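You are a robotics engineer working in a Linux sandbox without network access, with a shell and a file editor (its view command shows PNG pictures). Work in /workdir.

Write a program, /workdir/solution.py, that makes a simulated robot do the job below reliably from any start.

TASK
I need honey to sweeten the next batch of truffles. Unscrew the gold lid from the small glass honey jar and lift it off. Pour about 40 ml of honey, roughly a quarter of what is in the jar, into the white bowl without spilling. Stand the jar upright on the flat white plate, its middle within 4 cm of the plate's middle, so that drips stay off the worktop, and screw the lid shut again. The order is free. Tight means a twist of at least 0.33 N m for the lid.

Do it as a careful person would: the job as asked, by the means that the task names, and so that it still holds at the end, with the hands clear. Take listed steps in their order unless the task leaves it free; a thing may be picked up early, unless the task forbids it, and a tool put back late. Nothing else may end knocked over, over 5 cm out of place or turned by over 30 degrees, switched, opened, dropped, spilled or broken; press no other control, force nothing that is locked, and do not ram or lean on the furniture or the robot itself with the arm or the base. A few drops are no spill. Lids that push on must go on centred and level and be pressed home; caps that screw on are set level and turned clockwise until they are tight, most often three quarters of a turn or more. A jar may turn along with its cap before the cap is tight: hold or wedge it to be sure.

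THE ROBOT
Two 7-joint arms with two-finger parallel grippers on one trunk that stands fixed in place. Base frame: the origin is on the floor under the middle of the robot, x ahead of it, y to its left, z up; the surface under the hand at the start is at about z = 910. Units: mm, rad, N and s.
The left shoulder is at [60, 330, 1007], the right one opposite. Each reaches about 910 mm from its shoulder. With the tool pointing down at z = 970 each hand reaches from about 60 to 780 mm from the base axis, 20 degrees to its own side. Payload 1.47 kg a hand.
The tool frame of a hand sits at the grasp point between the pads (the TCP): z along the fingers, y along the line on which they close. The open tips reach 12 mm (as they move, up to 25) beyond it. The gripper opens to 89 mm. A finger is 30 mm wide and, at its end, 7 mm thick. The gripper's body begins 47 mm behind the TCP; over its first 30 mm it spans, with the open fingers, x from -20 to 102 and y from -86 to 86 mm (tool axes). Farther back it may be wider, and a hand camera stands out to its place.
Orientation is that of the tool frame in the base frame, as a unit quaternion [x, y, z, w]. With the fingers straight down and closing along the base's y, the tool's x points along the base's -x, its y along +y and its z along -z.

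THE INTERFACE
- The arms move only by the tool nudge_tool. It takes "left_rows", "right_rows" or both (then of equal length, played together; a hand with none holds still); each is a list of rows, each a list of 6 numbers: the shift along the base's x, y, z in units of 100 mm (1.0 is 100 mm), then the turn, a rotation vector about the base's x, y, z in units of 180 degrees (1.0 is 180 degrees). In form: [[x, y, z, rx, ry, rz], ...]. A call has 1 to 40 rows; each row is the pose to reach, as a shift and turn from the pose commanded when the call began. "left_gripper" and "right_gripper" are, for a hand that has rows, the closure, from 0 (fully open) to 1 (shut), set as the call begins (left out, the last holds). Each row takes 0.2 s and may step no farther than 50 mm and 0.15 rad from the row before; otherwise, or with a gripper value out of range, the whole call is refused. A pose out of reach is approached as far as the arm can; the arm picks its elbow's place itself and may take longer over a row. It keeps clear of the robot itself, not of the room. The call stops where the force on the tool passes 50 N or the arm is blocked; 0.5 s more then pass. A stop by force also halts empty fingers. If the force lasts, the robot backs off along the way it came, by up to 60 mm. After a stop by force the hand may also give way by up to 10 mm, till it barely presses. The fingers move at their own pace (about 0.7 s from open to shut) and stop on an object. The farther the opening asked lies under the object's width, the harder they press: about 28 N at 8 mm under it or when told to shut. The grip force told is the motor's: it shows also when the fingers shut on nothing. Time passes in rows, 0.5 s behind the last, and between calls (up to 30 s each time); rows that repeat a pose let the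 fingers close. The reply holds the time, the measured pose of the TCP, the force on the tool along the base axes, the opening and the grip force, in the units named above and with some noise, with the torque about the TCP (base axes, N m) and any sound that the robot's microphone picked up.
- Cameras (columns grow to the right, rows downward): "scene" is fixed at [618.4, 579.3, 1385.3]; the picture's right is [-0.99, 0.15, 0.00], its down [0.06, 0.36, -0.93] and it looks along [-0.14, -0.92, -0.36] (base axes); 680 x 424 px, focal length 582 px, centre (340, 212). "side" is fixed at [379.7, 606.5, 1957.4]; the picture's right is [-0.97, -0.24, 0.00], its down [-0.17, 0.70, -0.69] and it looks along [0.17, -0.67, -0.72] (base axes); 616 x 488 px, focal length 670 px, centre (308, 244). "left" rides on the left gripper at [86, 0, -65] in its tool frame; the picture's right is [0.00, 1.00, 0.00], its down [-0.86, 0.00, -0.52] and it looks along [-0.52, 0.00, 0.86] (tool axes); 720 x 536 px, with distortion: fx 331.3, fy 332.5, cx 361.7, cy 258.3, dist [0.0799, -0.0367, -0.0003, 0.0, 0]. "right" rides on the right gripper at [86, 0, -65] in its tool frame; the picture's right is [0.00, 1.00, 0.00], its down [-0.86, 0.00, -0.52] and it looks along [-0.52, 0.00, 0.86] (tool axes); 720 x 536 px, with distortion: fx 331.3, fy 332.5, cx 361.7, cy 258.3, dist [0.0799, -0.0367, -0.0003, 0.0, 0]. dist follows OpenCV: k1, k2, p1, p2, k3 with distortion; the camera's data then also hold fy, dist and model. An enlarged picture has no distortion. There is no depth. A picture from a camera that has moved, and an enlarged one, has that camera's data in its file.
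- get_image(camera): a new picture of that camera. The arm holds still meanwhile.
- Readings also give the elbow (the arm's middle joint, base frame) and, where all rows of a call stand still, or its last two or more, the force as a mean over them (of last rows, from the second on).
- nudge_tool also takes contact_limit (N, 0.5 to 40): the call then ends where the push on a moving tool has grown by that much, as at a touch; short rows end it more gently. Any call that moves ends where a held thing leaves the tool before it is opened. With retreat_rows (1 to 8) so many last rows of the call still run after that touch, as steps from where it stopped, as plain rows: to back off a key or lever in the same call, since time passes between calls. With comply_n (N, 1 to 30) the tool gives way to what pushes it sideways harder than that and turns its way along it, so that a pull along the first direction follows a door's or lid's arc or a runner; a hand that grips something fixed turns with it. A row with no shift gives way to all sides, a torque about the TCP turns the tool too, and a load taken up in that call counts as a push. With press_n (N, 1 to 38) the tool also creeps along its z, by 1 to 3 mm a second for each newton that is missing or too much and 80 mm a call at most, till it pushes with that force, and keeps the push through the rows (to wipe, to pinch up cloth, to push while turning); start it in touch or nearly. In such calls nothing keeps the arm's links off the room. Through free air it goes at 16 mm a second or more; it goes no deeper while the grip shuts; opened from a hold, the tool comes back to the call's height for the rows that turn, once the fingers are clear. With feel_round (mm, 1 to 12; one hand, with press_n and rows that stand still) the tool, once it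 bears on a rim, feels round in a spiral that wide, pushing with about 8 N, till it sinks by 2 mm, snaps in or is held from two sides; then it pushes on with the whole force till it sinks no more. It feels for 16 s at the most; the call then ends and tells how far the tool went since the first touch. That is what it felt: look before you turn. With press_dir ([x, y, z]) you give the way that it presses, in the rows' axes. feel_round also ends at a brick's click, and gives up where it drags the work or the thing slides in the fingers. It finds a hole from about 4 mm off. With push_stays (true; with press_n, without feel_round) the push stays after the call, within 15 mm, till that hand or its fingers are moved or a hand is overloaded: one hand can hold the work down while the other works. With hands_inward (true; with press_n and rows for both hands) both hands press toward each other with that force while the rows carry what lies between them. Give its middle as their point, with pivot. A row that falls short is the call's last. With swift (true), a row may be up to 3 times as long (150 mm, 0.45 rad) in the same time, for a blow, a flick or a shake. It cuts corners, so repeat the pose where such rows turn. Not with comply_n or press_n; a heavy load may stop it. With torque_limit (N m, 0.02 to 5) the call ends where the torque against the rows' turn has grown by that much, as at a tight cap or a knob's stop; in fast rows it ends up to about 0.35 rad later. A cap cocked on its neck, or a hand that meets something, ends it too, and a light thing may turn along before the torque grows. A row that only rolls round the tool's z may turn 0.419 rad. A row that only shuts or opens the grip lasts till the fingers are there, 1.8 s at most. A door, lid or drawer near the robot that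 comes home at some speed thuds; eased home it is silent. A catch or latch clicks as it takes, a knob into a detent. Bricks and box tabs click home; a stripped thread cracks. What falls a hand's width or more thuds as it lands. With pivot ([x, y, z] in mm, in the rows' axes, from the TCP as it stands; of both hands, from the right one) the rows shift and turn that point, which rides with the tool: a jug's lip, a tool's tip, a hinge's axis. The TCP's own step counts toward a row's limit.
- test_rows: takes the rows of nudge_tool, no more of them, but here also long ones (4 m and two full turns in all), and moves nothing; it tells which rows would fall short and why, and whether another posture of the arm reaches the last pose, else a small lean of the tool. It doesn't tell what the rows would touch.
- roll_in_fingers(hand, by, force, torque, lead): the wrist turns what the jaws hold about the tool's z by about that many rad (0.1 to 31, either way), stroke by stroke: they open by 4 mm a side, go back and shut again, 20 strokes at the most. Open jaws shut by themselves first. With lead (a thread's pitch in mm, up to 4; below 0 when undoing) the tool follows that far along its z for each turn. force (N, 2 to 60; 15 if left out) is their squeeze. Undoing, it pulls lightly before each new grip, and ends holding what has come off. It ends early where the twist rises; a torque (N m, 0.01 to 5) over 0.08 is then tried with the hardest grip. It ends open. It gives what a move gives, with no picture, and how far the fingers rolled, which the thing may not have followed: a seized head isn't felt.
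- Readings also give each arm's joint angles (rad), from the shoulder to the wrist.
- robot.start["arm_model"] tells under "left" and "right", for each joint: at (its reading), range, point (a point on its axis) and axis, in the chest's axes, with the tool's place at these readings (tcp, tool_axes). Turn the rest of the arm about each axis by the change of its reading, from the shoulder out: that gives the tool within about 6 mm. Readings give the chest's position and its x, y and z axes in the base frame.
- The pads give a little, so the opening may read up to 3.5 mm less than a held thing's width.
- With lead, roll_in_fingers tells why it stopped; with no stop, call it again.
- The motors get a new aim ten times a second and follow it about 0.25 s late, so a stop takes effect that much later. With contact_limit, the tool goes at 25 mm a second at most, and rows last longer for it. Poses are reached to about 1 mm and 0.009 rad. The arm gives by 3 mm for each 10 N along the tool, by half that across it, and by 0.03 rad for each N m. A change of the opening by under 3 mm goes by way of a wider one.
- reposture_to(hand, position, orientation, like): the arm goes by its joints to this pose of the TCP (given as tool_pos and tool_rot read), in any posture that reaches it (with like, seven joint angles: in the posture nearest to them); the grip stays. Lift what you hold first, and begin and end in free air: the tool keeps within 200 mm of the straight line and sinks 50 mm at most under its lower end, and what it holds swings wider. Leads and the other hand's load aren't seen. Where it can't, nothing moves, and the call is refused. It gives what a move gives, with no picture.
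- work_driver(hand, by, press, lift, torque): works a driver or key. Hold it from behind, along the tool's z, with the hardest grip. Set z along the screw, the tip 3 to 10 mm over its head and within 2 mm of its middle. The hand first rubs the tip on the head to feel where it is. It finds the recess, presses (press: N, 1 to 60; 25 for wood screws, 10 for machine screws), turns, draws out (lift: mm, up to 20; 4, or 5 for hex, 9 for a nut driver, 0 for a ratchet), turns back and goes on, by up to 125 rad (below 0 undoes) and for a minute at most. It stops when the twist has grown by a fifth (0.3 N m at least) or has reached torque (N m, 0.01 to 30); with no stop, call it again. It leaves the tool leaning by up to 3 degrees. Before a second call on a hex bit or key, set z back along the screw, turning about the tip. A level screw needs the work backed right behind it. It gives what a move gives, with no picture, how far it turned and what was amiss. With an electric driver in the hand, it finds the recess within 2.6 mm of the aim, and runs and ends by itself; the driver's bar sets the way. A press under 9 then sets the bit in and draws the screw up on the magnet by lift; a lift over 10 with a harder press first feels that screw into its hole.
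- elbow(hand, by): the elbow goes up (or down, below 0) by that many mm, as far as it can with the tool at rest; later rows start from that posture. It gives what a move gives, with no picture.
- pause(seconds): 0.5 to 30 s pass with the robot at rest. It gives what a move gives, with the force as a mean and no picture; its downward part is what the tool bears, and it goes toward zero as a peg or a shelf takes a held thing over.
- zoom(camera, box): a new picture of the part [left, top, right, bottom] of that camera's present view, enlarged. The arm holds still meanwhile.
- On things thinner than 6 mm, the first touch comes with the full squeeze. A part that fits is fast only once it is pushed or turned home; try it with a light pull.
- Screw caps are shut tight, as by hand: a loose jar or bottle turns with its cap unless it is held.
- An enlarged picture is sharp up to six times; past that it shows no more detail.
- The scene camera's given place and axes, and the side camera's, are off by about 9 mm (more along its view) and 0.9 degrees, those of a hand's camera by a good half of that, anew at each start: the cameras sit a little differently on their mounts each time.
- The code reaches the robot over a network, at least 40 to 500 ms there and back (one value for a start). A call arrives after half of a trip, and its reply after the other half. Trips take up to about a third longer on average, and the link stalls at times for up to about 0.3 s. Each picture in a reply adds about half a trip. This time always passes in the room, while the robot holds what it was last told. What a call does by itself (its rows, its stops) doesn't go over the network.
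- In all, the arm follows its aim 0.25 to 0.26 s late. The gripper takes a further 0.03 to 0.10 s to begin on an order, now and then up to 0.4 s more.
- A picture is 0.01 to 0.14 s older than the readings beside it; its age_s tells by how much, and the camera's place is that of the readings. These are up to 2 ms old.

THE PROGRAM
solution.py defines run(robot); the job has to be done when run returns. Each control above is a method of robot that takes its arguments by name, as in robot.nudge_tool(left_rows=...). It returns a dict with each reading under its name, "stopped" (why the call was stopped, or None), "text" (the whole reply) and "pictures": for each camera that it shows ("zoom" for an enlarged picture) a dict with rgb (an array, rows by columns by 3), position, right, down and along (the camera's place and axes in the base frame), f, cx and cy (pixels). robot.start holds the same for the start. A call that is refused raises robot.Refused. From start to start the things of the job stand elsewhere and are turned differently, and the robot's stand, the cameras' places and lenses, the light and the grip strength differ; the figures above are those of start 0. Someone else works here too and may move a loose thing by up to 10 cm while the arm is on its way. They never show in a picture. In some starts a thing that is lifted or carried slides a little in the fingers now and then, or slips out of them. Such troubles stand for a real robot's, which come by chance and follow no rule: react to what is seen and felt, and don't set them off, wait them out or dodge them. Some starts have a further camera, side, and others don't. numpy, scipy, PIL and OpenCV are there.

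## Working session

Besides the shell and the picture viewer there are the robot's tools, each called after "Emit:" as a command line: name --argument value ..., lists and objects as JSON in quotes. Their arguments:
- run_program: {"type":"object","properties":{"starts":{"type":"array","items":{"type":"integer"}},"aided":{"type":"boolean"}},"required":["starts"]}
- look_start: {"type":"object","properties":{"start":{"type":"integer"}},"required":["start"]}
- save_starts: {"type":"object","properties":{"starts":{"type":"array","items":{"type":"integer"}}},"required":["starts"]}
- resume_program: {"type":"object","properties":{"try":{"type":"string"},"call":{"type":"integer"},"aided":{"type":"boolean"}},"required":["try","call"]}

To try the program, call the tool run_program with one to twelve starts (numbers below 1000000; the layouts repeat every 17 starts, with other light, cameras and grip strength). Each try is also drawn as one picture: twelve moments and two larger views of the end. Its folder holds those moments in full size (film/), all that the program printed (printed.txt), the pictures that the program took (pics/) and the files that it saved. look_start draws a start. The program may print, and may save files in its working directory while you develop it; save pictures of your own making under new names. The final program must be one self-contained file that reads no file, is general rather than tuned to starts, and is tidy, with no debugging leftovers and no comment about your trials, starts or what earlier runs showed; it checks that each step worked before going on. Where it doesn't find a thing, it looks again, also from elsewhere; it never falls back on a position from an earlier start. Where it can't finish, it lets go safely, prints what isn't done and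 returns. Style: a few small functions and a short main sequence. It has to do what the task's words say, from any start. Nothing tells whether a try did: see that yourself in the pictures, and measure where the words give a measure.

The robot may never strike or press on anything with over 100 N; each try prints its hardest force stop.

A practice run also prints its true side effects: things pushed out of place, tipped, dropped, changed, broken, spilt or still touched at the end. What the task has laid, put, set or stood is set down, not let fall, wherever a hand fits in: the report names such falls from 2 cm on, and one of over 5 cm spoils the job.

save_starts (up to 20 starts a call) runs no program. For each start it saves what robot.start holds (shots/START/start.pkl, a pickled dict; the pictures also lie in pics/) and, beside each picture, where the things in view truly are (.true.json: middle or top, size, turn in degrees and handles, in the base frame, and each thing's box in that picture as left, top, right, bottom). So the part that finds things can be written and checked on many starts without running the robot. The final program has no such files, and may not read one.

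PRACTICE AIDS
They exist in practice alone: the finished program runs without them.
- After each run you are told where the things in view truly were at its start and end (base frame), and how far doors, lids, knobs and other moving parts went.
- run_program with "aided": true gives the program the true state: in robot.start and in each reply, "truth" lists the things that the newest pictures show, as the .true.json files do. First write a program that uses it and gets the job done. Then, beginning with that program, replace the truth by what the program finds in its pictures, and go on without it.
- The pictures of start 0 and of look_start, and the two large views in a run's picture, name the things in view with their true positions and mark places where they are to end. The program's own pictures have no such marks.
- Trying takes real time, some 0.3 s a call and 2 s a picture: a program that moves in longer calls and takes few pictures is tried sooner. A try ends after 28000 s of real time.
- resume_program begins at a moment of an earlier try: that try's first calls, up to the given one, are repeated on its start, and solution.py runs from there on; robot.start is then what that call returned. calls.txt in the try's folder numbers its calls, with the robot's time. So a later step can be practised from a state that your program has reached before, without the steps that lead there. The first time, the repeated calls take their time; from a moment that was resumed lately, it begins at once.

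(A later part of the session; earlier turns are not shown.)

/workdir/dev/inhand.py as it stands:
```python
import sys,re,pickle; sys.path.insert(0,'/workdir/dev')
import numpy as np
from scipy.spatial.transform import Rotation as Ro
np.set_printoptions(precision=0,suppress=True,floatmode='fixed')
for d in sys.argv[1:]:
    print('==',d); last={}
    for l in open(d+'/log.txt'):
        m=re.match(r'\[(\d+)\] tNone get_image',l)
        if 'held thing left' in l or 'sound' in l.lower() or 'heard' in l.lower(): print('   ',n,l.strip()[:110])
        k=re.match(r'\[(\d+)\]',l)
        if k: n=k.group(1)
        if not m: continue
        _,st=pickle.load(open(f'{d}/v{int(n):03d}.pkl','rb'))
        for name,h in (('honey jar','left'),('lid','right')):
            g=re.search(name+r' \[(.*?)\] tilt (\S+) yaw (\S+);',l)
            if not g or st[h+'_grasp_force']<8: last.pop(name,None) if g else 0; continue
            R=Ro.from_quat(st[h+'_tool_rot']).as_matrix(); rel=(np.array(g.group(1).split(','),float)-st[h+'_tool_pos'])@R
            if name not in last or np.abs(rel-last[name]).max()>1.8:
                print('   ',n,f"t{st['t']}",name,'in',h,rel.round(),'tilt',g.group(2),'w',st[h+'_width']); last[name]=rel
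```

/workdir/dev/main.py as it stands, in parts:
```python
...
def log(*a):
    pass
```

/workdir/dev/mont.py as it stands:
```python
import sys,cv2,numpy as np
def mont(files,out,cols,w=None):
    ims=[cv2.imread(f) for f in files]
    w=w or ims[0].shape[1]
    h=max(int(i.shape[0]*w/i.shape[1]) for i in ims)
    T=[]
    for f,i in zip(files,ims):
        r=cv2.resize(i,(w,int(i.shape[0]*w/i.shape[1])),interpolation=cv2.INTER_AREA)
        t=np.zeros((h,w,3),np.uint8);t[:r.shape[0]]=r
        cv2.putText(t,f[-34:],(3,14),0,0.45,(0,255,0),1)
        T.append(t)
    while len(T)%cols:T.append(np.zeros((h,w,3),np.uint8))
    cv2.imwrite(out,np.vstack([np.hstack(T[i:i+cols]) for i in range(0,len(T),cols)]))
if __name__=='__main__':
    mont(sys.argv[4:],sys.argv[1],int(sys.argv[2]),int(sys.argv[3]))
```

```bash
cd /workdir; python dev/inhand.py runs/020_start{31,34,36,39,28}; sed -n 1,400p runs/020_start36/log.txt | grep -v '^      L' | cut -c1-230 | sed -n 30,200p
```

```text
== runs/020_start31
    15 stopped in row 5 (right hand): the held thing left the tool; the commanded pose is now the measured one
    32 t46.2 lid in right [ 1. -1. 11.] tilt 0 w 58.0
    38 t55.0 honey jar in left [-6. -0. -1.] tilt 0 w 69.1
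    43 t80.6 lid in right [ 1.  0. 11.] tilt 0 w 58.0
    46 t86.5 honey jar in left [-4. -0. -0.] tilt 1 w 68.6
    46 t86.5 lid in right [-1.  0.  4.] tilt 43 w 58.0
    82 t195.9 lid in right [-1.  1. -8.] tilt 2 w 57.4
    92 t269.4 honey jar in left [-3. -0. -3.] tilt 1 w 67.2
    106 t297.7 lid in right [ 0.  0. 12.] tilt 1 w 59.0
== runs/020_start34
    17 t32.6 lid in right [-1. -1. 10.] tilt 0 w 58.9
    23 t42.5 honey jar in left [-7.  0. -0.] tilt 0 w 67.6
    28 t69.4 lid in right [-1. -0. 10.] tilt 0 w 58.8
    34 t82.6 honey jar in left [-4. -0.  0.] tilt 2 w 67.3
    66 t192.9 honey jar in left [-0. -0. -1.] tilt 6 w 67.3
    76 t219.2 lid in right [-2.  0.  3.] tilt 1 w 58.4
    93 t292.6 lid in right [ 1. -0. 12.] tilt 3 w 59.8
== runs/020_start36
    17 t28.5 lid in right [0. 0. 9.] tilt 1 w 58.9
    23 t38.1 honey jar in left [-6. -0. -1.] tilt 1 w 67.6
    28 t64.1 lid in right [ 1.  0. 10.] tilt 0 w 58.6
    31 t70.5 lid in right [-0. -0.  7.] tilt 42 w 58.4
    67 t184.2 lid in right [-1. -0. -5.] tilt 1 w 57.8
    76 t212.9 lid in right [ -1.   1. -11.] tilt 1 w 57.8
    77 heard: thud
    79 t236.1 honey jar in left [-3.  0. -1.] tilt 19 w 67.1
== runs/020_start39
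    17 t26.8 lid in right [-1.  0. 11.] tilt 0 w 59.0
    23 t35.7 honey jar in left [-6.  0.  0.] tilt 0 w 68.7
    28 t61.1 lid in right [-0.  0.  6.] tilt 0 w 58.7
    114 t298.4 lid in right [-0.  0. 10.] tilt 1 w 58.4
== runs/020_start28
    18 t31.7 lid in right [-2. -0. 13.] tilt 1 w 58.4
    25 t41.4 honey jar in left [-6.  1.  2.] tilt 1 w 69.7
    32 t69.9 lid in right [-0. -0. 10.] tilt 0 w 58.4
    83 t235.1 honey jar in left [-6.  0. -2.] tilt 2 w 68.3
    91 t255.6 honey jar in left [-6.  0. -5.] tilt 2 w 67.1
    100 t267.7 lid in right [0. 1. 9.] tilt 1 w 59.0
[13] tNone get_image {'camera': 'right'} honey jar [402.0, -87.0, 958.0] tilt 0 yaw -39.0; cereal bowl [399.0, 53.0, 944.0] tilt 0 yaw 91.0; lid [402.0, -87.0, 1002.0] tilt 0 yaw -39.0;
   # confirm jar [ 401.8  -88.6 1008.3] [-0.4 -0.8 -0.7] 0.71
[14] t25.4 nudge_tool {'right_rows': 1, 'right_gripper': 1}
      R p[402.0, -87.0, 1011.8] F[0.19, 0.18, 0.19] T[-0.03, 0.0, 0.01] w58.9 g27.7 q[ 0.3 -0.2  0.3  2.1  0.1  1.2 -0. ]
[15] t27.1 nudge_tool {'right_rows': 5}
      R p[402.8, -88.3, 1106.8] F[0.5, -0.2, -4.4] T[-0.01, -0.02, 0.01] w58.9 g27.3 q[ 0.3 -0.2  0.3  1.8  0.1  1.5 -0. ]
[16] t28.5 nudge_tool {'right_rows': 3}
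      R p[469.5, -70.8, 1173.8] F[0.7, 0.3, -3.6] T[0.02, 0.03, 0.02] w58.9 g27.8 q[ 0.3  0.1  0.3  1.3 -0.   1.7  0.3]
[17] tNone get_image {'camera': 'right'} honey jar [470.0, -71.0, 1120.0] tilt 1 yaw -59.0; cereal bowl [399.0, 53.0, 944.0] tilt 0 yaw 91.0; lid [470.0, -71.0, 1165.0] tilt 1 yaw -59.0;
   # cand jar [ 469.   -72.3 1169.9] 1.0 0.78 0.78
   # confirm jar [ 469.   -72.3 1169.9] [-0.  0. -0.] 0.75
[18] t30.7 nudge_tool {'left_rows': 5}
      R p[469.2, -70.9, 1173.9] F[0.3, 0.3, -4.5] T[0.01, -0.01, 0.02] w58.9 g27.6 q[ 0.3  0.1  0.3  1.3 -0.   1.7  0.3]
[19] tNone get_image {'camera': 'left'} honey jar [470.0, -71.0, 1120.0] tilt 1 yaw -59.0; cereal bowl [399.0, 53.0, 944.0] tilt 0 yaw 91.0; lid [469.0, -71.0, 1165.0] tilt 1 yaw -59.0;
[20] t35.1 nudge_tool {'left_rows': 14, 'contact_limit': 8}
      R p[469.1, -71.0, 1173.9] F[-0.1, 0.0, -4.2] T[0.01, 0.01, 0.03] w58.9 g27.9 q[ 0.3  0.1  0.3  1.3 -0.   1.7  0.3]
[21] t37.0 nudge_tool {'left_rows': 1, 'left_gripper': 1}
      R p[469.2, -71.1, 1173.8] F[-0.12, -0.14, -4.04] T[-0.03, 0.02, -0.03] w58.9 g28.2 q[ 0.3  0.1  0.3  1.3 -0.   1.7  0.3]
[22] t38.1 nudge_tool {'right_rows': 1, 'right_gripper': 0.12}
      R p[469.3, -71.1, 1174.0] F[-0.12, -0.09, -0.65] T[0.02, -0.04, 0.0] w78.5 g0.0 q[ 0.3  0.1  0.3  1.3 -0.   1.7  0.3]
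[23] tNone get_image {'camera': 'right'} honey jar [470.0, -71.0, 1119.0] tilt 1 yaw -59.0; cereal bowl [399.0, 53.0, 944.0] tilt 0 yaw 91.0; lid [469.0, -71.0, 1164.0] tilt 1 yaw -59.0;
   # cand jar [ 468.7  -72.3 1169.2] 1.0 0.69 0.69
   # confirm jar [ 468.6  -72.3 1169.2] [-0.  0. -0.] 0.69
   # lid in holder [-56.6  -1.7   0.4]
[24] t39.5 nudge_tool {'right_rows': 1}
      R p[468.3, -71.3, 1172.9] F[-0.2, -0.3, 0.4] T[-0.02, 0.03, 0.02] w78.5 g0.1 q[ 0.3  0.1  0.3  1.3 -0.   1.7  0.3]
[25] tNone get_image {'camera': 'left'} honey jar [470.0, -71.0, 1119.0] tilt 1 yaw -59.0; cereal bowl [399.0, 53.0, 944.0] tilt 0 yaw 91.0; lid [469.0, -71.0, 1164.0] tilt 1 yaw -59.0;
[26] t62.6 roll_in_fingers {'hand': 'right', 'by': -9, 'force': 28, 'torque': 2, 'lead': -3}
      R p[469.9, -70.2, 1182.0] F[-0.3, -0.3, 0.7] T[0.03, 0.03, 0.04] w58.6 g28.0 q[ 0.2  0.1  0.4  1.3 -0.   1.7 -2.6]
      fingers rolled: -6.109
      strokes: 3
      stopped: it has come off its thread and is still held
[27] t64.1 nudge_tool {'right_rows': 4}
      R p[469.5, -70.1, 1236.8] F[-1.0, 0.2, 0.8] T[0.0, 0.01, 0.0] w58.6 g27.6 q[ 0.2  0.3  0.4  0.9 -0.1  2.  -2.6]
[28] tNone get_image {'camera': 'right'} honey jar [470.0, -70.0, 1120.0] tilt 0 yaw -59.0; cereal bowl [399.0, 53.0, 944.0] tilt 0 yaw 91.0; lid [469.0, -70.0, 1227.0] tilt 0 yaw -69.0;
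   # cand jar [ 470.   -70.2 1232.8] 1.0 0.82 0.82
   # confirm jar [ 470.   -70.2 1232.8] [-0. -0.  0.] 0.82
[29] t66.8 nudge_tool {'left_rows': 7}
      R p[469.5, -70.2, 1236.9] F[0.1, -0.5, 0.1] T[0.01, 0.0, 0.03] w58.6 g27.8 q[ 0.2  0.3  0.4  0.9 -0.1  2.  -2.6]
[30] t70.5 nudge_tool {'right_rows': 15}
      R p[346.7, -108.4, 1123.5] F[-0.5, 0.0, -0.2] T[0.01, -0.02, 0.0] w58.4 g27.1 q[-0.1 -0.8  0.3  2.5  0.9  1.3 -1.3]
[31] tNone get_image {'camera': 'right'} honey jar [520.0, 150.0, 1143.0] tilt 0 yaw -59.0; cereal bowl [399.0, 53.0, 944.0] tilt 0 yaw 91.0; lid [348.0, -104.0, 1118.0] tilt 42 yaw 172.0;
   # cand bowl [399.6  53.8 977.8] 0.65 0.83 0.54
[32] t73.4 nudge_tool {'left_rows': 8}
      R p[346.8, -108.2, 1123.7] F[0.5, 0.1, -0.2] T[-0.03, 0.01, 0.0] w58.4 g27.0 q[-0.1 -0.8  0.3  2.5  0.9  1.3 -1.3]
[33] tNone get_image {'camera': 'left'} honey jar [373.0, 54.0, 1125.0] tilt 1 yaw -73.0; cereal bowl [399.0, 53.0, 944.0] tilt 0 yaw 91.0; lid [348.0, -104.0, 1118.0] tilt 42 yaw 172.0;
[34] t75.8 nudge_tool {'left_rows': 6}
      R p[346.8, -108.2, 1123.7] F[-1.2, -0.4, 0.0] T[-0.01, -0.01, -0.02] w58.4 g26.6 q[-0.1 -0.8  0.3  2.5  0.9  1.3 -1.3]
[35] t77.5 nudge_tool {'left_rows': 5}
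      R p[346.8, -108.2, 1123.7] F[-0.1, -0.1, -1.1] T[-0.02, 0.0, -0.02] w58.4 g27.2 q[-0.1 -0.8  0.3  2.5  0.9  1.3 -1.3]
[36] tNone get_image {'camera': 'right'} honey jar [346.0, 53.0, 1088.0] tilt 55 yaw -80.0; cereal bowl [399.0, 53.0, 944.0] tilt 0 yaw 91.0; lid [348.0, -104.0, 1118.0] tilt 42 yaw 172.0;
   # confirm bowl [399.5  53.9 977.9] [-0.1  0.1  0.1] 0.75
[37] t108.6 pause {'seconds': 30}
      R p[346.7, -108.2, 1123.7] F[-0.03, -0.02, -0.06] T[0.0, -0.01, 0.02] w58.4 g26.8 q[-0.1 -0.8  0.3  2.5  0.9  1.3 -1.3]
[38] tNone get_image {'camera': 'right'} honey jar [346.0, 53.0, 1088.0] tilt 55 yaw -80.0; cereal bowl [399.0, 53.0, 944.0] tilt 0 yaw 91.0; lid [348.0, -104.0, 1118.0] tilt 42 yaw 172.0;
   # confirm bowl [399.4  53.8 978.1] [-0.2 -0.   0.3] 0.75
   # puddle [0. 0.] 36.0 0.0
[39] t110.6 nudge_tool {'left_rows': 4}
      R p[346.7, -108.2, 1123.7] F[0.0, 0.0, 0.0] T[0.0, -0.02, -0.03] w58.4 g25.9 q[-0.1 -0.8  0.3  2.5  0.9  1.3 -1.3]
[40] t113.9 pause {'seconds': 2.5}
      R p[346.7, -108.2, 1123.7] F[-0.03, 0.03, -0.19] T[0.02, 0.0, -0.01] w58.4 g27.0 q[-0.1 -0.8  0.3  2.5  0.9  1.3 -1.3]
   # tilt 64.4253000260849
[41] tNone get_image {'camera': 'right'} honey jar [347.0, 53.0, 1083.0] tilt 64 yaw -82.0; cereal bowl [399.0, 53.0, 944.0] tilt 0 yaw 91.0; lid [348.0, -104.0, 1118.0] tilt 42 yaw 172.0;
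   # confirm bowl [399.3  53.7 978.6] [-0.3 -0.1  0.8] 0.71
   # puddle [0. 0.] 36.0 0.0
[42] t115.2 nudge_tool {'left_rows': 1}
      R p[346.8, -108.2, 1123.7] F[0.6, -0.1, 0.1] T[-0.02, 0.03, 0.01] w58.4 g26.7 q[-0.1 -0.8  0.3  2.5  0.9  1.3 -1.3]
[43] t118.5 pause {'seconds': 2.5}
      R p[346.8, -108.2, 1123.7] F[-0.16, 0.01, -0.21] T[-0.02, 0.0, 0.04] w58.4 g27.1 q[-0.1 -0.8  0.3  2.5  0.9  1.3 -1.3]
   # tilt 66.91844051014068
[44] tNone get_image {'camera': 'right'} honey jar [346.0, 54.0, 1083.0] tilt 66 yaw -82.0; cereal bowl [399.0, 53.0, 944.0] tilt 0 yaw 91.0; lid [348.0, -104.0, 1118.0] tilt 42 yaw 172.0;
   # confirm bowl [399.4  53.8 977.9] [-0.2 -0.   0.1] 0.71
   # puddle [0. 0.] 36.0 0.0
[45] t119.8 nudge_tool {'left_rows': 1}
      R p[346.7, -108.2, 1123.7] F[0.3, 1.0, 0.1] T[0.01, 0.0, -0.03] w58.4 g27.1 q[-0.1 -0.8  0.3  2.5  0.9  1.3 -1.3]
[46] t123.0 pause {'seconds': 2.5}
      R p[346.7, -108.2, 1123.7] F[-0.1, 0.11, -0.1] T[0.02, -0.03, 0.04] w58.4 g27.3 q[-0.1 -0.8  0.3  2.5  0.9  1.3 -1.3]
   # tilt 68.81063743007402
[47] tNone get_image {'camera': 'right'} honey jar [346.0, 54.0, 1083.0] tilt 68 yaw -83.0; cereal bowl [399.0, 53.0, 944.0] tilt 0 yaw 91.0; lid [348.0, -104.0, 1118.0] tilt 42 yaw 172.0;
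   # confirm bowl [399.5  53.8 978. ] [-0.1  0.   0.2] 0.71
   # puddle [ 2.5 -2.1] 22.04 0.99
[48] t124.4 nudge_tool {'left_rows': 1}
      R p[346.8, -108.2, 1123.7] F[0.8, -0.3, 0.9] T[-0.03, -0.03, -0.02] w58.4 g26.8 q[-0.1 -0.8  0.3  2.5  0.9  1.3 -1.3]
[49] t127.7 pause {'seconds': 2.5}
      R p[346.7, -108.2, 1123.7] F[-0.05, -0.14, -0.14] T[0.03, -0.01, 0.01] w58.4 g26.6 q[-0.1 -0.8  0.3  2.5  0.9  1.3 -1.3]
   # tilt 70.46385980646362
[50] tNone get_image {'camera': 'right'} honey jar [346.0, 54.0, 1081.0] tilt 70 yaw -83.0; cereal bowl [399.0, 53.0, 944.0] tilt 0 yaw 91.0; lid [348.0, -104.0, 1118.0] tilt 42 yaw 172.0;
   # confirm bowl [399.2  53.8 978.6] [-0.4 -0.   0.8] 0.69
   # puddle [ 2.7 -1.5] 31.3 0.76
[51] t129.1 nudge_tool {'left_rows': 1}
      R p[346.8, -108.2, 1123.7] F[-0.3, 0.0, 0.5] T[0.01, 0.04, -0.01] w58.4 g26.9 q[-0.1 -0.8  0.3  2.5  0.9  1.3 -1.3]
[52] t132.3 pause {'seconds': 2.5}
      R p[346.7, -108.2, 1123.7] F[-0.02, -0.01, -0.06] T[-0.01, 0.02, 0.01] w58.4 g26.9 q[-0.1 -0.8  0.3  2.5  0.9  1.3 -1.3]
   # tilt 72.67509938422637
[53] tNone get_image {'camera': 'right'} honey jar [347.0, 52.0, 1082.0] tilt 72 yaw -84.0; cereal bowl [399.0, 53.0, 944.0] tilt 0 yaw 91.0; lid [348.0, -104.0, 1118.0] tilt 42 yaw 172.0;
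   # confirm bowl [399.5  53.8 978.1] [-0.1 -0.   0.3] 0.72
   # puddle [ 0.3 -1.5] 35.5 0.99
[54] t133.7 nudge_tool {'left_rows': 1}
      R p[346.7, -108.2, 1123.7] F[-0.1, -0.4, 0.5] T[0.02, 0.0, -0.02] w58.4 g27.1 q[-0.1 -0.8  0.3  2.5  0.9  1.3 -1.3]
[55] t136.9 pause {'seconds': 2.5}
      R p[346.7, -108.2, 1123.7] F[-0.12, -0.03, -0.04] T[0.01, -0.01, -0.02] w58.4 g26.5 q[-0.1 -0.8  0.3  2.5  0.9  1.3 -1.3]
   # tilt 74.23196558191754
[56] tNone get_image {'camera': 'right'} honey jar [348.0, 54.0, 1082.0] tilt 74 yaw -84.0; cereal bowl [399.0, 53.0, 944.0] tilt 0 yaw 91.0; lid [348.0, -104.0, 1118.0] tilt 42 yaw 172.0;
   # confirm bowl [399.5  53.9 977.9] [-0.1  0.   0.1] 0.75
   # puddle [ 1.7 -0.8] 37.69 1.0
[57] t138.3 nudge_tool {'left_rows': 1}
      R p[346.8, -108.2, 1123.7] F[-0.1, -0.6, -0.6] T[-0.03, 0.01, 0.05] w58.4 g27.1 q[-0.1 -0.8  0.3  2.5  0.9  1.3 -1.3]
[58] t141.5 pause {'seconds': 2.5}
      R p[346.7, -108.2, 1123.7] F[0.04, -0.1, -0.24] T[0.0, 0.0, 0.01] w58.4 g27.0 q[-0.1 -0.8  0.3  2.5  0.9  1.3 -1.3]
   # tilt 75.20816401458266
[59] t143.0 nudge_tool {'left_rows': 4}
      R p[346.7, -108.2, 1123.7] F[0.7, -0.3, -1.0] T[0.02, 0.0, -0.03] w58.4 g26.5 q[-0.1 -0.8  0.3  2.5  0.9  1.3 -1.3]
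[60] t173.7 pause {'seconds': 30}
      R p[346.7, -108.2, 1123.7] F[-0.04, -0.07, -0.1] T[0.0, -0.05, 0.03] w58.4 g26.8 q[-0.1 -0.8  0.3  2.5  0.9  1.3 -1.3]
[61] tNone get_image {'camera': 'right'} honey jar [346.0, 53.0, 1088.0] tilt 55 yaw -80.0; cereal bowl [399.0, 53.0, 944.0] tilt 0 yaw 91.0; lid [348.0, -104.0, 1118.0] tilt 42 yaw 172.0;
   # puddle [ 1.7 -0.8] 37.69 1.0
[62] t175.9 nudge_tool {'left_rows': 5}
      R p[346.7, -108.2, 1123.7] F[-0.8, 0.3, 0.5] T[0.01, 0.02, 0.06] w58.4 g27.1 q[-0.1 -0.8  0.3  2.5  0.9  1.3 -1.3]
[63] t177.8 nudge_tool {'left_rows': 6}
      R p[346.7, -108.2, 1123.7] F[-0.2, 0.4, -0.2] T[0.0, 0.0, 0.01] w58.4 g26.9 q[-0.1 -0.8  0.3  2.5  0.9  1.3 -1.3]
[64] t180.0 nudge_tool {'left_rows': 6}
      R p[346.9, -108.2, 1123.7] F[-0.2, 0.2, 0.0] T[-0.03, 0.02, -0.05] w58.4 g27.0 q[-0.1 -0.8  0.3  2.5  0.9  1.3 -1.3]
[65] tNone get_image {'camera': 'left'} honey jar [519.0, 151.0, 1141.0] tilt 0 yaw -59.0; cereal bowl [399.0, 53.0, 944.0] tilt 0 yaw 91.0; lid [348.0, -104.0, 1118.0] tilt 42 yaw 172.0;
[66] t184.2 nudge_tool {'right_rows': 15}
      R p[470.2, -68.7, 1237.9] F[0.7, 0.8, 0.0] T[0.01, 0.0, -0.01] w57.8 g26.2 q[ 0.3  0.3  0.4  0.9 -0.1  2.  -2.6]
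[67] tNone get_image {'camera': 'right'} honey jar [519.0, 151.0, 1141.0] tilt 0 yaw -59.0; cereal bowl [399.0, 53.0, 944.0] tilt 0 yaw 91.0; lid [471.0, -69.0, 1243.0] tilt 1 yaw -73.0;
   # confirm jar [ 474.6  -70.  1239.8] [ 4.  -1.2  5.9] 0.0
[68] t187.4 nudge_tool {'left_rows': 10}
      R p[470.0, -68.4, 1237.3] F[-0.1, -0.3, 0.2] T[0.0, 0.01, 0.01] w57.8 g26.4 q[ 0.3  0.3  0.4  0.9 -0.1  2.  -2.6]
[69] tNone get_image {'camera': 'left'} honey jar [471.0, -71.0, 1121.0] tilt 1 yaw -59.0; cereal bowl [399.0, 53.0, 944.0] tilt 0 yaw 91.0; lid [471.0, -69.0, 1243.0] tilt 1 yaw -73.0;
[70] t189.3 nudge_tool {'right_rows': 3}
      R p[470.3, -72.4, 1194.2] F[0.0, 0.1, 0.6] T[0.0, 0.0, 0.03] w57.8 g26.2 q[ 0.2  0.1  0.4  1.2 -0.   1.8 -2.6]
[71] t190.2 nudge_tool {'right_rows': 1}
      R p[469.3, -70.5, 1192.2] F[0.0, -0.2, 0.5] T[0.02, 0.0, 0.0] w57.8 g26.0 q[ 0.2  0.1  0.4  1.2 -0.1  1.8 -2.6]
[72] t191.2 nudge_tool {'right_rows': 1}
      R p[470.1, -71.7, 1193.0] F[0.4, -0.5, -0.3] T[0.02, 0.02, 0.02] w57.8 g25.7 q[ 0.2  0.1  0.4  1.3 -0.   1.8 -2.6]
[73] t192.1 nudge_tool {'right_rows': 1}
      R p[469.7, -70.1, 1191.6] F[0.3, 0.5, 0.6] T[-0.04, 0.02, 0.01] w57.8 g26.0 q[ 0.2  0.1  0.4  1.2 -0.   1.8 -2.6]
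[74] t195.4 nudge_tool {'right_rows': 13, 'contact_limit': 3}
      R p[470.1, -70.1, 1170.8] F[-0.4, -0.2, 1.6] T[-0.04, 0.02, -0.1] w57.8 g25.9 q[ 0.2  0.1  0.4  1.3 -0.   1.7 -2.6]
      stopped in row 13 (right hand): the force on the tool changed by as much as was asked; the commanded pose now lies on the row's line, as far along as the tool got
[75] t212.9 nudge_tool {'right_rows': 3, 'press_n': 4, 'feel_round': 5}
      R p[473.5, -66.5, 1169.1] F[0.51, -0.11, 3.92] T[-0.16, 0.07, -0.03] w57.8 g25.8 q[ 0.2  0.1  0.4  1.3 -0.   1.7 -2.7]
      the right tool went since the first touch: [4.1, 3.7, 0.1]
[76] tNone get_image {'camera': 'right'} honey jar [474.0, -66.0, 1119.0] tilt 0 yaw -59.0; cereal bowl [399.0, 53.0, 944.0] tilt 0 yaw 91.0; lid [474.0, -66.0, 1180.0] tilt 1 yaw -69.0;
[77] t234.6 roll_in_fingers {'hand': 'right', 'by': 12, 'force': 28, 'torque': 0.6, 'lead': 3}
      R p[462.2, -109.3, 1168.3] F[0.23, 0.01, 0.04] T[-0.01, -0.01, 0.0] w0.1 g21.2 q[0.3 0.  0.2 1.4 0.  1.7 0.1]
      heard: thud
      fingers rolled: 1.955
      strokes: 2
      stopped: the grip shut on nothing
[78] t236.1 nudge_tool {'right_rows': 1, 'right_gripper': 0.12}
      R p[462.7, -112.2, 1167.9] F[0.29, -4.45, -0.21] T[-0.06, -0.02, 0.02] w78.7 g0.1 q[0.3 0.  0.2 1.4 0.  1.7 0.1]
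[79] tNone get_image {'camera': 'right'} honey jar [473.0, -65.0, 1117.0] tilt 19 yaw -60.0; cereal bowl [399.0, 53.0, 944.0] tilt 0 yaw 91.0; lid [453.0, -175.0, 917.0] tilt 180 yaw 180.0;
   # confirm jar [ 471.5  -66.8 1170.6] [0. 0. 0.] 0.0
   # lid in holder [-56.6  -1.7   0.4]
[80] t237.7 nudge_tool {'right_rows': 2}
      R p[471.6, -62.6, 1174.1] F[0.1, 1.0, -0.2] T[0.01, 0.03, 0.01] w79.3 g0.1 q[ 0.3  0.1  0.3  1.3 -0.   1.7  0.3]
[81] t238.6 nudge_tool {'right_rows': 1}
      R p[471.6, -67.2, 1173.8] F[0.3, -0.3, 0.1] T[0.01, 0.02, 0.01] w78.8 g0.0 q[ 0.3  0.1  0.3  1.3 -0.   1.7  0.3]
[82] t251.1 roll_in_fingers {'hand': 'right', 'by': 12, 'force': 28, 'torque': 0.6, 'lead': 3}
      R p[471.5, -71.5, 1178.1] F[0.03, 0.18, 0.38] T[0.0, 0.01, 0.0] w28.4 g0.0 q[ 0.4  0.1  0.3  1.3 -0.1  1.8  0.4]
      fingers rolled: 0.035
      strokes: 2
      stopped: the twist at the wrist rose to the torque asked for
[83] t252.4 nudge_tool {'right_rows': 1, 'right_gripper': 0.12}
      R p[471.7, -71.5, 1178.0] F[-0.02, 0.09, -0.05] T[-0.02, 0.04, 0.01] w78.3 g0.1 q[ 0.4  0.1  0.3  1.3 -0.1  1.8  0.4]
[84] tNone get_image {'camera': 'right'} honey jar [471.0, -68.0, 1117.0] tilt 26 yaw -59.0; cereal bowl [399.0, 53.0, 944.0] tilt 0 yaw 91.0; lid [453.0, -175.0, 917.0] tilt 180 yaw 180.0;
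   # confirm jar [ 469.5  -71.3 1169.9] [0. 0. 0.] 0.0
   # lid in holder [-56.6  -1.7   0.4]
[85] t253.8 nudge_tool {'right_rows': 1}
```

```bash
cd /workdir; python dev/mont.py dev/m.png 3 600 runs/020_start36/v028.png runs/020_start36/v067.png runs/020_start36/v076.png runs/020_start36/v025.png runs/020_start36/v069.png runs/020_start36/v079.png
```

```text
(no output)
```

View /workdir/dev/m.png

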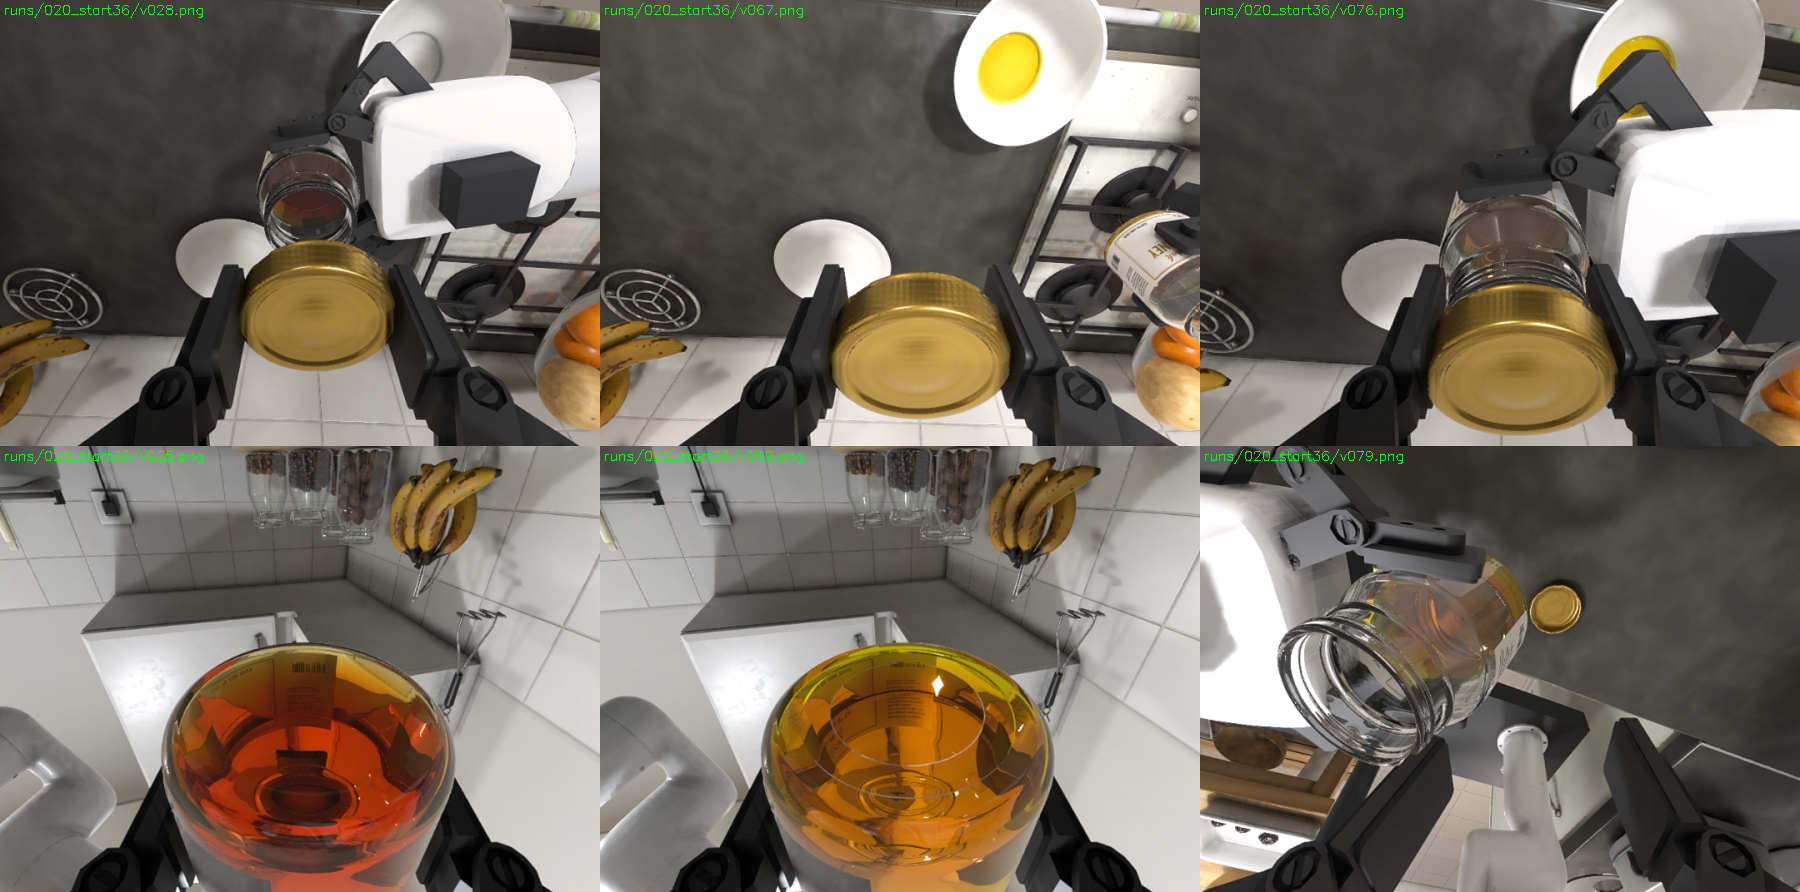

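```bash
cd /workdir; grep -v '^      L' runs/018_start27/log.txt | cut -c1-260 | sed -n 1,60p; ls runs/018_start27 runs/018_start27/film; cat dev/pos.py
```

```text
   # cand jar [ 620.2 -242.8 1012.6] 0.94 0.94 0.87
   # cand jar [ 876.8 -420.2 1029.3] 0.76 0.49 0.23
   # cand bowl [ 542.2 -390.5  980.5] 0.76 0.5 0.38
   # cand bowl [478.4 -29.6 981.3] 0.69 0.76 0.52
   # cand plate [ 587.6 -416.   931.5] 0.88 0.76 0.67
[1] t5.2 reposture_to {'hand': 'left'}
      R p[271.5, -282.2, 1215.3] F[-0.4, -0.3, 0.9] T[0.03, -0.01, 0.02] w88.9 g0.1 q[ 1.1 -0.8 -0.4  1.9 -0.3  2.  -2.4]
[2] t8.7 reposture_to {'hand': 'right'}
      R p[429.5, -259.7, 1169.5] F[0.0, 0.4, -0.2] T[-0.01, -0.03, 0.0] w88.9 g0.0 q[ 0.1 -0.7  0.   2.2  0.   1.2 -0. ]
[3] t10.1 nudge_tool {'right_rows': 3}
      R p[508.5, -260.9, 1162.7] F[0.0, -0.3, -0.6] T[0.0, 0.0, -0.02] w88.9 g0.0 q[ 0.1 -0.4  0.   2.1  0.   1.  -0. ]
[4] tNone get_image {'camera': 'right'} honey jar [622.0, -242.0, 958.0] tilt 0 yaw 108.0; cereal bowl [480.0, -29.0, 944.0] tilt 0 yaw -163.0; lid [622.0, -242.0, 1002.0] tilt 0 yaw 108.0;
   # cand jar [ 622.2 -244.3 1011.3] 1.0 0.93 0.93
[5] t12.1 nudge_tool {'right_rows': 4}
      R p[621.2, -243.5, 1083.9] F[0.2, 0.3, -0.3] T[0.02, 0.0, 0.03] w88.9 g0.2 q[ 0.1  0.3  0.1  1.3 -0.   1.5  0. ]
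[6] tNone get_image {'camera': 'right'} honey jar [622.0, -242.0, 958.0] tilt 0 yaw 108.0; cereal bowl [480.0, -29.0, 944.0] tilt 0 yaw -163.0; lid [622.0, -242.0, 1002.0] tilt 0 yaw 108.0;
   # cand jar [ 621.4 -243.8 1011.5] 1.0 0.82 0.81
[7] t13.9 nudge_tool {'right_rows': 4}
      R p[621.4, -244.8, 1083.7] F[0.2, 0.0, 0.4] T[-0.04, 0.03, 0.03] w88.9 g0.0 q[ 0.   0.3  0.2  1.3 -0.1  1.5 -1.1]
[8] tNone get_image {'camera': 'right'} honey jar [622.0, -242.0, 958.0] tilt 0 yaw 108.0; cereal bowl [480.0, -29.0, 944.0] tilt 0 yaw -163.0; lid [622.0, -242.0, 1002.0] tilt 0 yaw 108.0;
   # cand jar [ 622.5 -244.3 1009.1] 1.0 0.75 0.75
[9] t16.7 nudge_tool {'right_rows': 8}
      R p[621.8, -244.8, 1085.0] F[0.5, -0.1, 0.2] T[-0.03, 0.06, 0.01] w88.9 g0.0 q[ 0.2  0.3 -0.1  1.3  0.   1.5  1.1]
[10] tNone get_image {'camera': 'right'} honey jar [622.0, -242.0, 958.0] tilt 0 yaw 108.0; cereal bowl [480.0, -29.0, 944.0] tilt 0 yaw -163.0; lid [622.0, -242.0, 1002.0] tilt 0 yaw 108.0;
   # cand jar [ 619.5 -236.6  999.4] 0.85 0.49 0.37
   # aim [ 622.3 -243.2    1.    -0.5    1.3] [-0.  -0.  -1.2  0.   0.   1.2]
[11] t19.5 nudge_tool {'right_rows': 9}
      R p[622.5, -243.3, 1061.3] F[-0.4, 0.8, -0.2] T[-0.01, -0.04, 0.0] w88.9 g0.0 q[ 0.1  0.3  0.1  1.3 -0.   1.5  0. ]
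[12] t22.2 nudge_tool {'right_rows': 9, 'contact_limit': 10}
      R p[621.6, -242.5, 1012.6] F[0.2, 0.0, 0.9] T[-0.03, -0.03, -0.02] w88.9 g0.0 q[ 0.1  0.3  0.1  1.5 -0.   1.3  0. ]
[13] tNone get_image {'camera': 'right'} honey jar [622.0, -242.0, 958.0] tilt 0 yaw 108.0; cereal bowl [480.0, -29.0, 944.0] tilt 0 yaw -163.0; lid [622.0, -242.0, 1002.0] tilt 0 yaw 108.0;
   # confirm jar [ 621.6 -243.6 1009.7] [-0.6 -0.4  0.7] 0.69
[14] t24.3 nudge_tool {'right_rows': 1, 'right_gripper': 1}
      R p[621.8, -242.6, 1013.0] F[-0.15, 0.07, -0.04] T[-0.02, 0.0, 0.03] w58.5 g27.7 q[ 0.1  0.3  0.1  1.5 -0.   1.3  0. ]
[15] t25.9 nudge_tool {'right_rows': 5}
      R p[621.7, -242.8, 1106.1] F[-0.1, 1.0, -5.0] T[0.02, 0.01, -0.03] w58.5 g27.4 q[ 0.1  0.4  0.1  1.2 -0.   1.6  0. ]
[16] t28.2 nudge_tool {'right_rows': 7}
      R p[475.9, -74.1, 1173.6] F[0.3, -0.3, 0.0] T[-0.02, 0.0, -0.01] w0.1 g20.8 q[ 0.4  0.1  0.2  1.3 -0.   1.7  0.3]
      stopped in row 7 (right hand): the held thing left the tool; the commanded pose is now the measured one
runs/018_start27:
calls.txt
film
film.png
log.txt
pics
printed.txt
solution.py
v004.pkl
v004.png
v006.pkl
v006.png
v008.pkl
v008.png
v010.pkl
v010.png
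v013.pkl
v013.png

runs/018_start27/film:
00_0s.png
01_0s.png
02_5s.png
03_5s.png
04_12s.png
05_12s.png
06_20s.png
07_20s.png
08_26s.png
09_26s.png
10_28s.png
11_28s.png
POS=[[(549, -85), (729, -58), (621, -382)], [(466, -222), (694, -143), (576, -410)], [(402, -87), (399, 53), (723, -168)], [(544, -209), (738, 45), (564, -429)], [(660, -301), (516, -8), (440, -487)], [(458, -223), (617, -114), (540, -480)], [(532, -170), (552, 23), (612, -373)], [(335, -434), (626, -335), (440, -592)], [(678, -222), (669, -22), (444, -423)], [(703, -160), (524, -163), (495, -429)], [(622, -242), (480, -29), (588, -415)], [(730, -232), (594, -33), (540, -483)], [(447, -173), (754, -77), (469, -379)], [(647, -144), (486, 33), (536, -353)], [(443, -270), (578, -52), (540, -458)], [(725, -85), (477, -50), (583, -388)], [(690, -237), (682, -45), (445, -353)]]
```

```bash
cd /workdir; grep -v '^      L' runs/020_start31/log.txt | cut -c1-260 | sed -n 18,45p; python - <<'E'
import re,glob
for d in sorted(glob.glob('runs/0[12][0789]_start*')):
    try: L=open(d+'/log.txt').read()
    except: continue
    b=re.findall(r'\[(\d+)\] tNone get_image.*?cereal bowl (\[.*?\])',L)
    u=[]
    for n,p in b:
        if not u or u[-1][1]!=p: u.append((n,p))
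    j=re.findall(r'\[(\d+)\] tNone get_image.*?honey jar (\[.*?\])',L)[:5]
    print(d,u,sorted(set(p for n,p in j)))
E
```

```text
[7] t13.5 nudge_tool {'right_rows': 4}
      R p[440.0, -272.4, 1078.1] F[-0.4, -0.9, -0.5] T[0.0, 0.01, 0.02] w88.9 g0.1 q[ 0.2 -0.3 -0.1  2.1 -0.   1.4 -1.1]
[8] tNone get_image {'camera': 'right'} honey jar [443.0, -270.0, 958.0] tilt 0 yaw 35.0; cereal bowl [578.0, -52.0, 944.0] tilt 0 yaw -15.0; lid [443.0, -270.0, 1002.0] tilt 0 yaw 35.0;
   # cand jar [ 445.1 -274.2 1003.9] 1.0 0.88 0.85
[9] t16.1 nudge_tool {'right_rows': 8}
      R p[440.2, -272.6, 1078.6] F[-1.0, 0.2, 0.3] T[-0.01, -0.03, 0.0] w88.9 g0.0 q[-0.1 -0.3  0.2  2.   0.1  1.4  1.1]
[10] tNone get_image {'camera': 'right'} honey jar [443.0, -270.0, 958.0] tilt 0 yaw 35.0; cereal bowl [578.0, -52.0, 944.0] tilt 0 yaw -15.0; lid [443.0, -270.0, 1002.0] tilt 0 yaw 35.0;
   # cand jar [ 436.5 -267.6 1001.7] 1.0 0.51 0.48
   # aim [ 442.  -268.9    4.2   -4.4   -5.5] [-0.  -0.   0.4  0.   0.  -0.4]
[11] t18.9 nudge_tool {'right_rows': 9}
      R p[441.6, -268.8, 1061.8] F[-0.1, -0.4, -0.1] T[-0.05, 0.01, 0.01] w88.9 g0.0 q[ 0.1 -0.3  0.1  2.1  0.   1.4 -0. ]
[12] t21.5 nudge_tool {'right_rows': 9, 'contact_limit': 10}
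      R p[442.4, -268.4, 1011.4] F[0.7, 0.2, -0.1] T[0.03, -0.01, 0.0] w88.9 g0.1 q[ 0.1 -0.3  0.1  2.2  0.   1.2 -0. ]
[13] tNone get_image {'camera': 'right'} honey jar [443.0, -270.0, 958.0] tilt 0 yaw 35.0; cereal bowl [578.0, -52.0, 944.0] tilt 0 yaw -15.0; lid [443.0, -270.0, 1002.0] tilt 0 yaw 35.0;
   # confirm jar [ 442.4 -269.7 1010.4] [ 0.4 -0.8  1.4] 0.68
[14] t23.5 nudge_tool {'right_rows': 1, 'right_gripper': 1}
      R p[442.4, -268.9, 1011.8] F[0.0, -0.35, 0.21] T[0.02, -0.01, 0.01] w58.0 g28.0 q[ 0.1 -0.3  0.1  2.2  0.   1.2 -0. ]
[15] t25.6 nudge_tool {'right_rows': 5}
      R p[442.9, -268.8, 1107.4] F[0.0, -0.6, -0.8] T[0.02, -0.01, -0.03] w0.1 g22.5 q[ 0.1 -0.3  0.1  1.9  0.   1.5 -0. ]
      stopped in row 5 (right hand): the held thing left the tool; the commanded pose is now the measured one
[16] t27.0 nudge_tool {'right_rows': 1, 'right_gripper': 0}
      R p[442.9, -268.9, 1107.4] F[0.04, 0.12, 0.12] T[-0.02, 0.01, 0.03] w88.9 g0.1 q[ 0.1 -0.3  0.1  1.9  0.   1.5 -0. ]
[17] t27.9 nudge_tool {'right_rows': 1}
      R p[440.4, -272.9, 1079.3] F[-0.3, -0.5, 0.0] T[0.02, -0.02, -0.01] w88.9 g0.0 q[ 0.1 -0.3  0.1  2.   0.   1.4 -0. ]
[18] t29.4 nudge_tool {'right_rows': 4}
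      R p[404.6, -278.8, 1185.2] F[0.3, -0.3, -0.6] T[-0.02, 0.0, 0.02] w88.9 g0.2 q[ 0.1 -0.5  0.   1.9  0.   1.6 -0. ]
[19] tNone get_image {'camera': 'right'} honey jar [443.0, -267.0, 958.0] tilt 0 yaw 37.0; cereal bowl [578.0, -52.0, 944.0] tilt 0 yaw -15.0; lid [443.0, -267.0, 1002.0] tilt 0 yaw 37.0;
   # cand jar [ 442.9 -264.5 1009.9] 1.0 0.78 0.78
runs/017_start20 [('4', '[738.0, 45.0, 944.0]')] ['[544.0, -209.0, 958.0]']
runs/017_start21 [('4', '[516.0, -8.0, 944.0]')] ['[660.0, -301.0, 958.0]']
runs/017_start22 [('4', '[617.0, -114.0, 944.0]')] ['[458.0, -223.0, 958.0]']
runs/017_start23 [('4', '[552.0, 23.0, 944.0]')] ['[532.0, -170.0, 958.0]']
runs/018_start24 [('4', '[626.0, -335.0, 944.0]')] ['[335.0, -434.0, 958.0]']
runs/018_start25 [('4', '[669.0, -22.0, 944.0]')] ['[678.0, -222.0, 958.0]']
runs/018_start26 [('4', '[524.0, -163.0, 944.0]')] ['[703.0, -160.0, 958.0]']
runs/018_start27 [('4', '[480.0, -29.0, 944.0]')] ['[622.0, -242.0, 958.0]']
runs/019_start27 [('3', '[456.0, 2.0, 944.0]')] ['[632.0, -118.0, 945.0]']
runs/020_start28 [('4', '[594.0, -33.0, 944.0]')] ['[730.0, -232.0, 958.0]']
runs/020_start29 [('4', '[754.0, -77.0, 944.0]')] ['[447.0, -173.0, 958.0]']
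runs/020_start30 [('4', '[486.0, 33.0, 944.0]')] ['[647.0, -144.0, 958.0]']
runs/020_start31 [('4', '[578.0, -52.0, 944.0]')] ['[443.0, -270.0, 958.0]']
runs/020_start32 [('4', '[477.0, -50.0, 944.0]')] ['[725.0, -85.0, 958.0]']
runs/020_start33 [('4', '[682.0, -45.0, 944.0]')] ['[690.0, -237.0, 958.0]']
runs/020_start34 [('4', '[729.0, -58.0, 944.0]')] ['[549.0, -85.0, 958.0]']
runs/020_start35 [('4', '[694.0, -143.0, 944.0]')] ['[466.0, -222.0, 958.0]']
runs/020_start36 [('4', '[399.0, 53.0, 944.0]')] ['[402.0, -87.0, 958.0]']
runs/020_start37 [('4', '[738.0, 45.0, 944.0]')] ['[544.0, -209.0, 958.0]']
runs/020_start38 [('4', '[516.0, -8.0, 944.0]')] ['[660.0, -301.0, 958.0]']
runs/020_start39 [('4', '[617.0, -114.0, 944.0]')] ['[458.0, -223.0, 958.0]']
```

```bash
cd /workdir; grep "camera': 'left'" runs/020_start34/log.txt | cut -c1-150; grep "camera': 'left'" runs/020_start28/log.txt | cut -c1-150; python dev/mont.py dev/m.png 4 480 $(for d in runs/020_start34 runs/020_start28 runs/020_start33; do grep "camera': 'left'" $d/log.txt | sed -n 2,5p | sed -E "s/^\[([0-9]+)\].*/\1/" | while read n; do printf "$d/v%03d.png " $n; done; done)
```

```text
[19] tNone get_image {'camera': 'left'} honey jar [469.0, -70.0, 1118.0] tilt 0 yaw 87.0; cereal bowl [729.0, -58.0, 944.0] tilt 0 yaw -101.0; lid [46
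[25] tNone get_image {'camera': 'left'} honey jar [470.0, -70.0, 1118.0] tilt 0 yaw 87.0; cereal bowl [729.0, -58.0, 944.0] tilt 0 yaw -101.0; lid [47
[34] tNone get_image {'camera': 'left'} honey jar [708.0, -71.0, 1124.0] tilt 2 yaw 102.0; cereal bowl [729.0, -58.0, 944.0] tilt 0 yaw -101.0; lid [6
[66] tNone get_image {'camera': 'left'} honey jar [519.0, 151.0, 1135.0] tilt 6 yaw 90.0; cereal bowl [729.0, -58.0, 944.0] tilt 0 yaw -101.0; lid [67
[70] tNone get_image {'camera': 'left'} honey jar [470.0, -70.0, 1113.0] tilt 6 yaw 90.0; cereal bowl [729.0, -58.0, 944.0] tilt 0 yaw -101.0; lid [47
[21] tNone get_image {'camera': 'left'} honey jar [467.0, -73.0, 1120.0] tilt 1 yaw 168.0; cereal bowl [594.0, -33.0, 944.0] tilt 0 yaw 16.0; lid [467
[29] tNone get_image {'camera': 'left'} honey jar [467.0, -73.0, 1119.0] tilt 1 yaw 167.0; cereal bowl [594.0, -33.0, 944.0] tilt 0 yaw 16.0; lid [467
[37] tNone get_image {'camera': 'left'} honey jar [572.0, -41.0, 1127.0] tilt 1 yaw 171.0; cereal bowl [594.0, -33.0, 944.0] tilt 0 yaw 16.0; lid [550
[69] tNone get_image {'camera': 'left'} honey jar [520.0, 147.0, 1142.0] tilt 1 yaw 168.0; cereal bowl [594.0, -33.0, 944.0] tilt 0 yaw 16.0; lid [550
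[73] tNone get_image {'camera': 'left'} honey jar [468.0, -74.0, 1120.0] tilt 0 yaw 168.0; cereal bowl [594.0, -33.0, 944.0] tilt 0 yaw 16.0; lid [471
```

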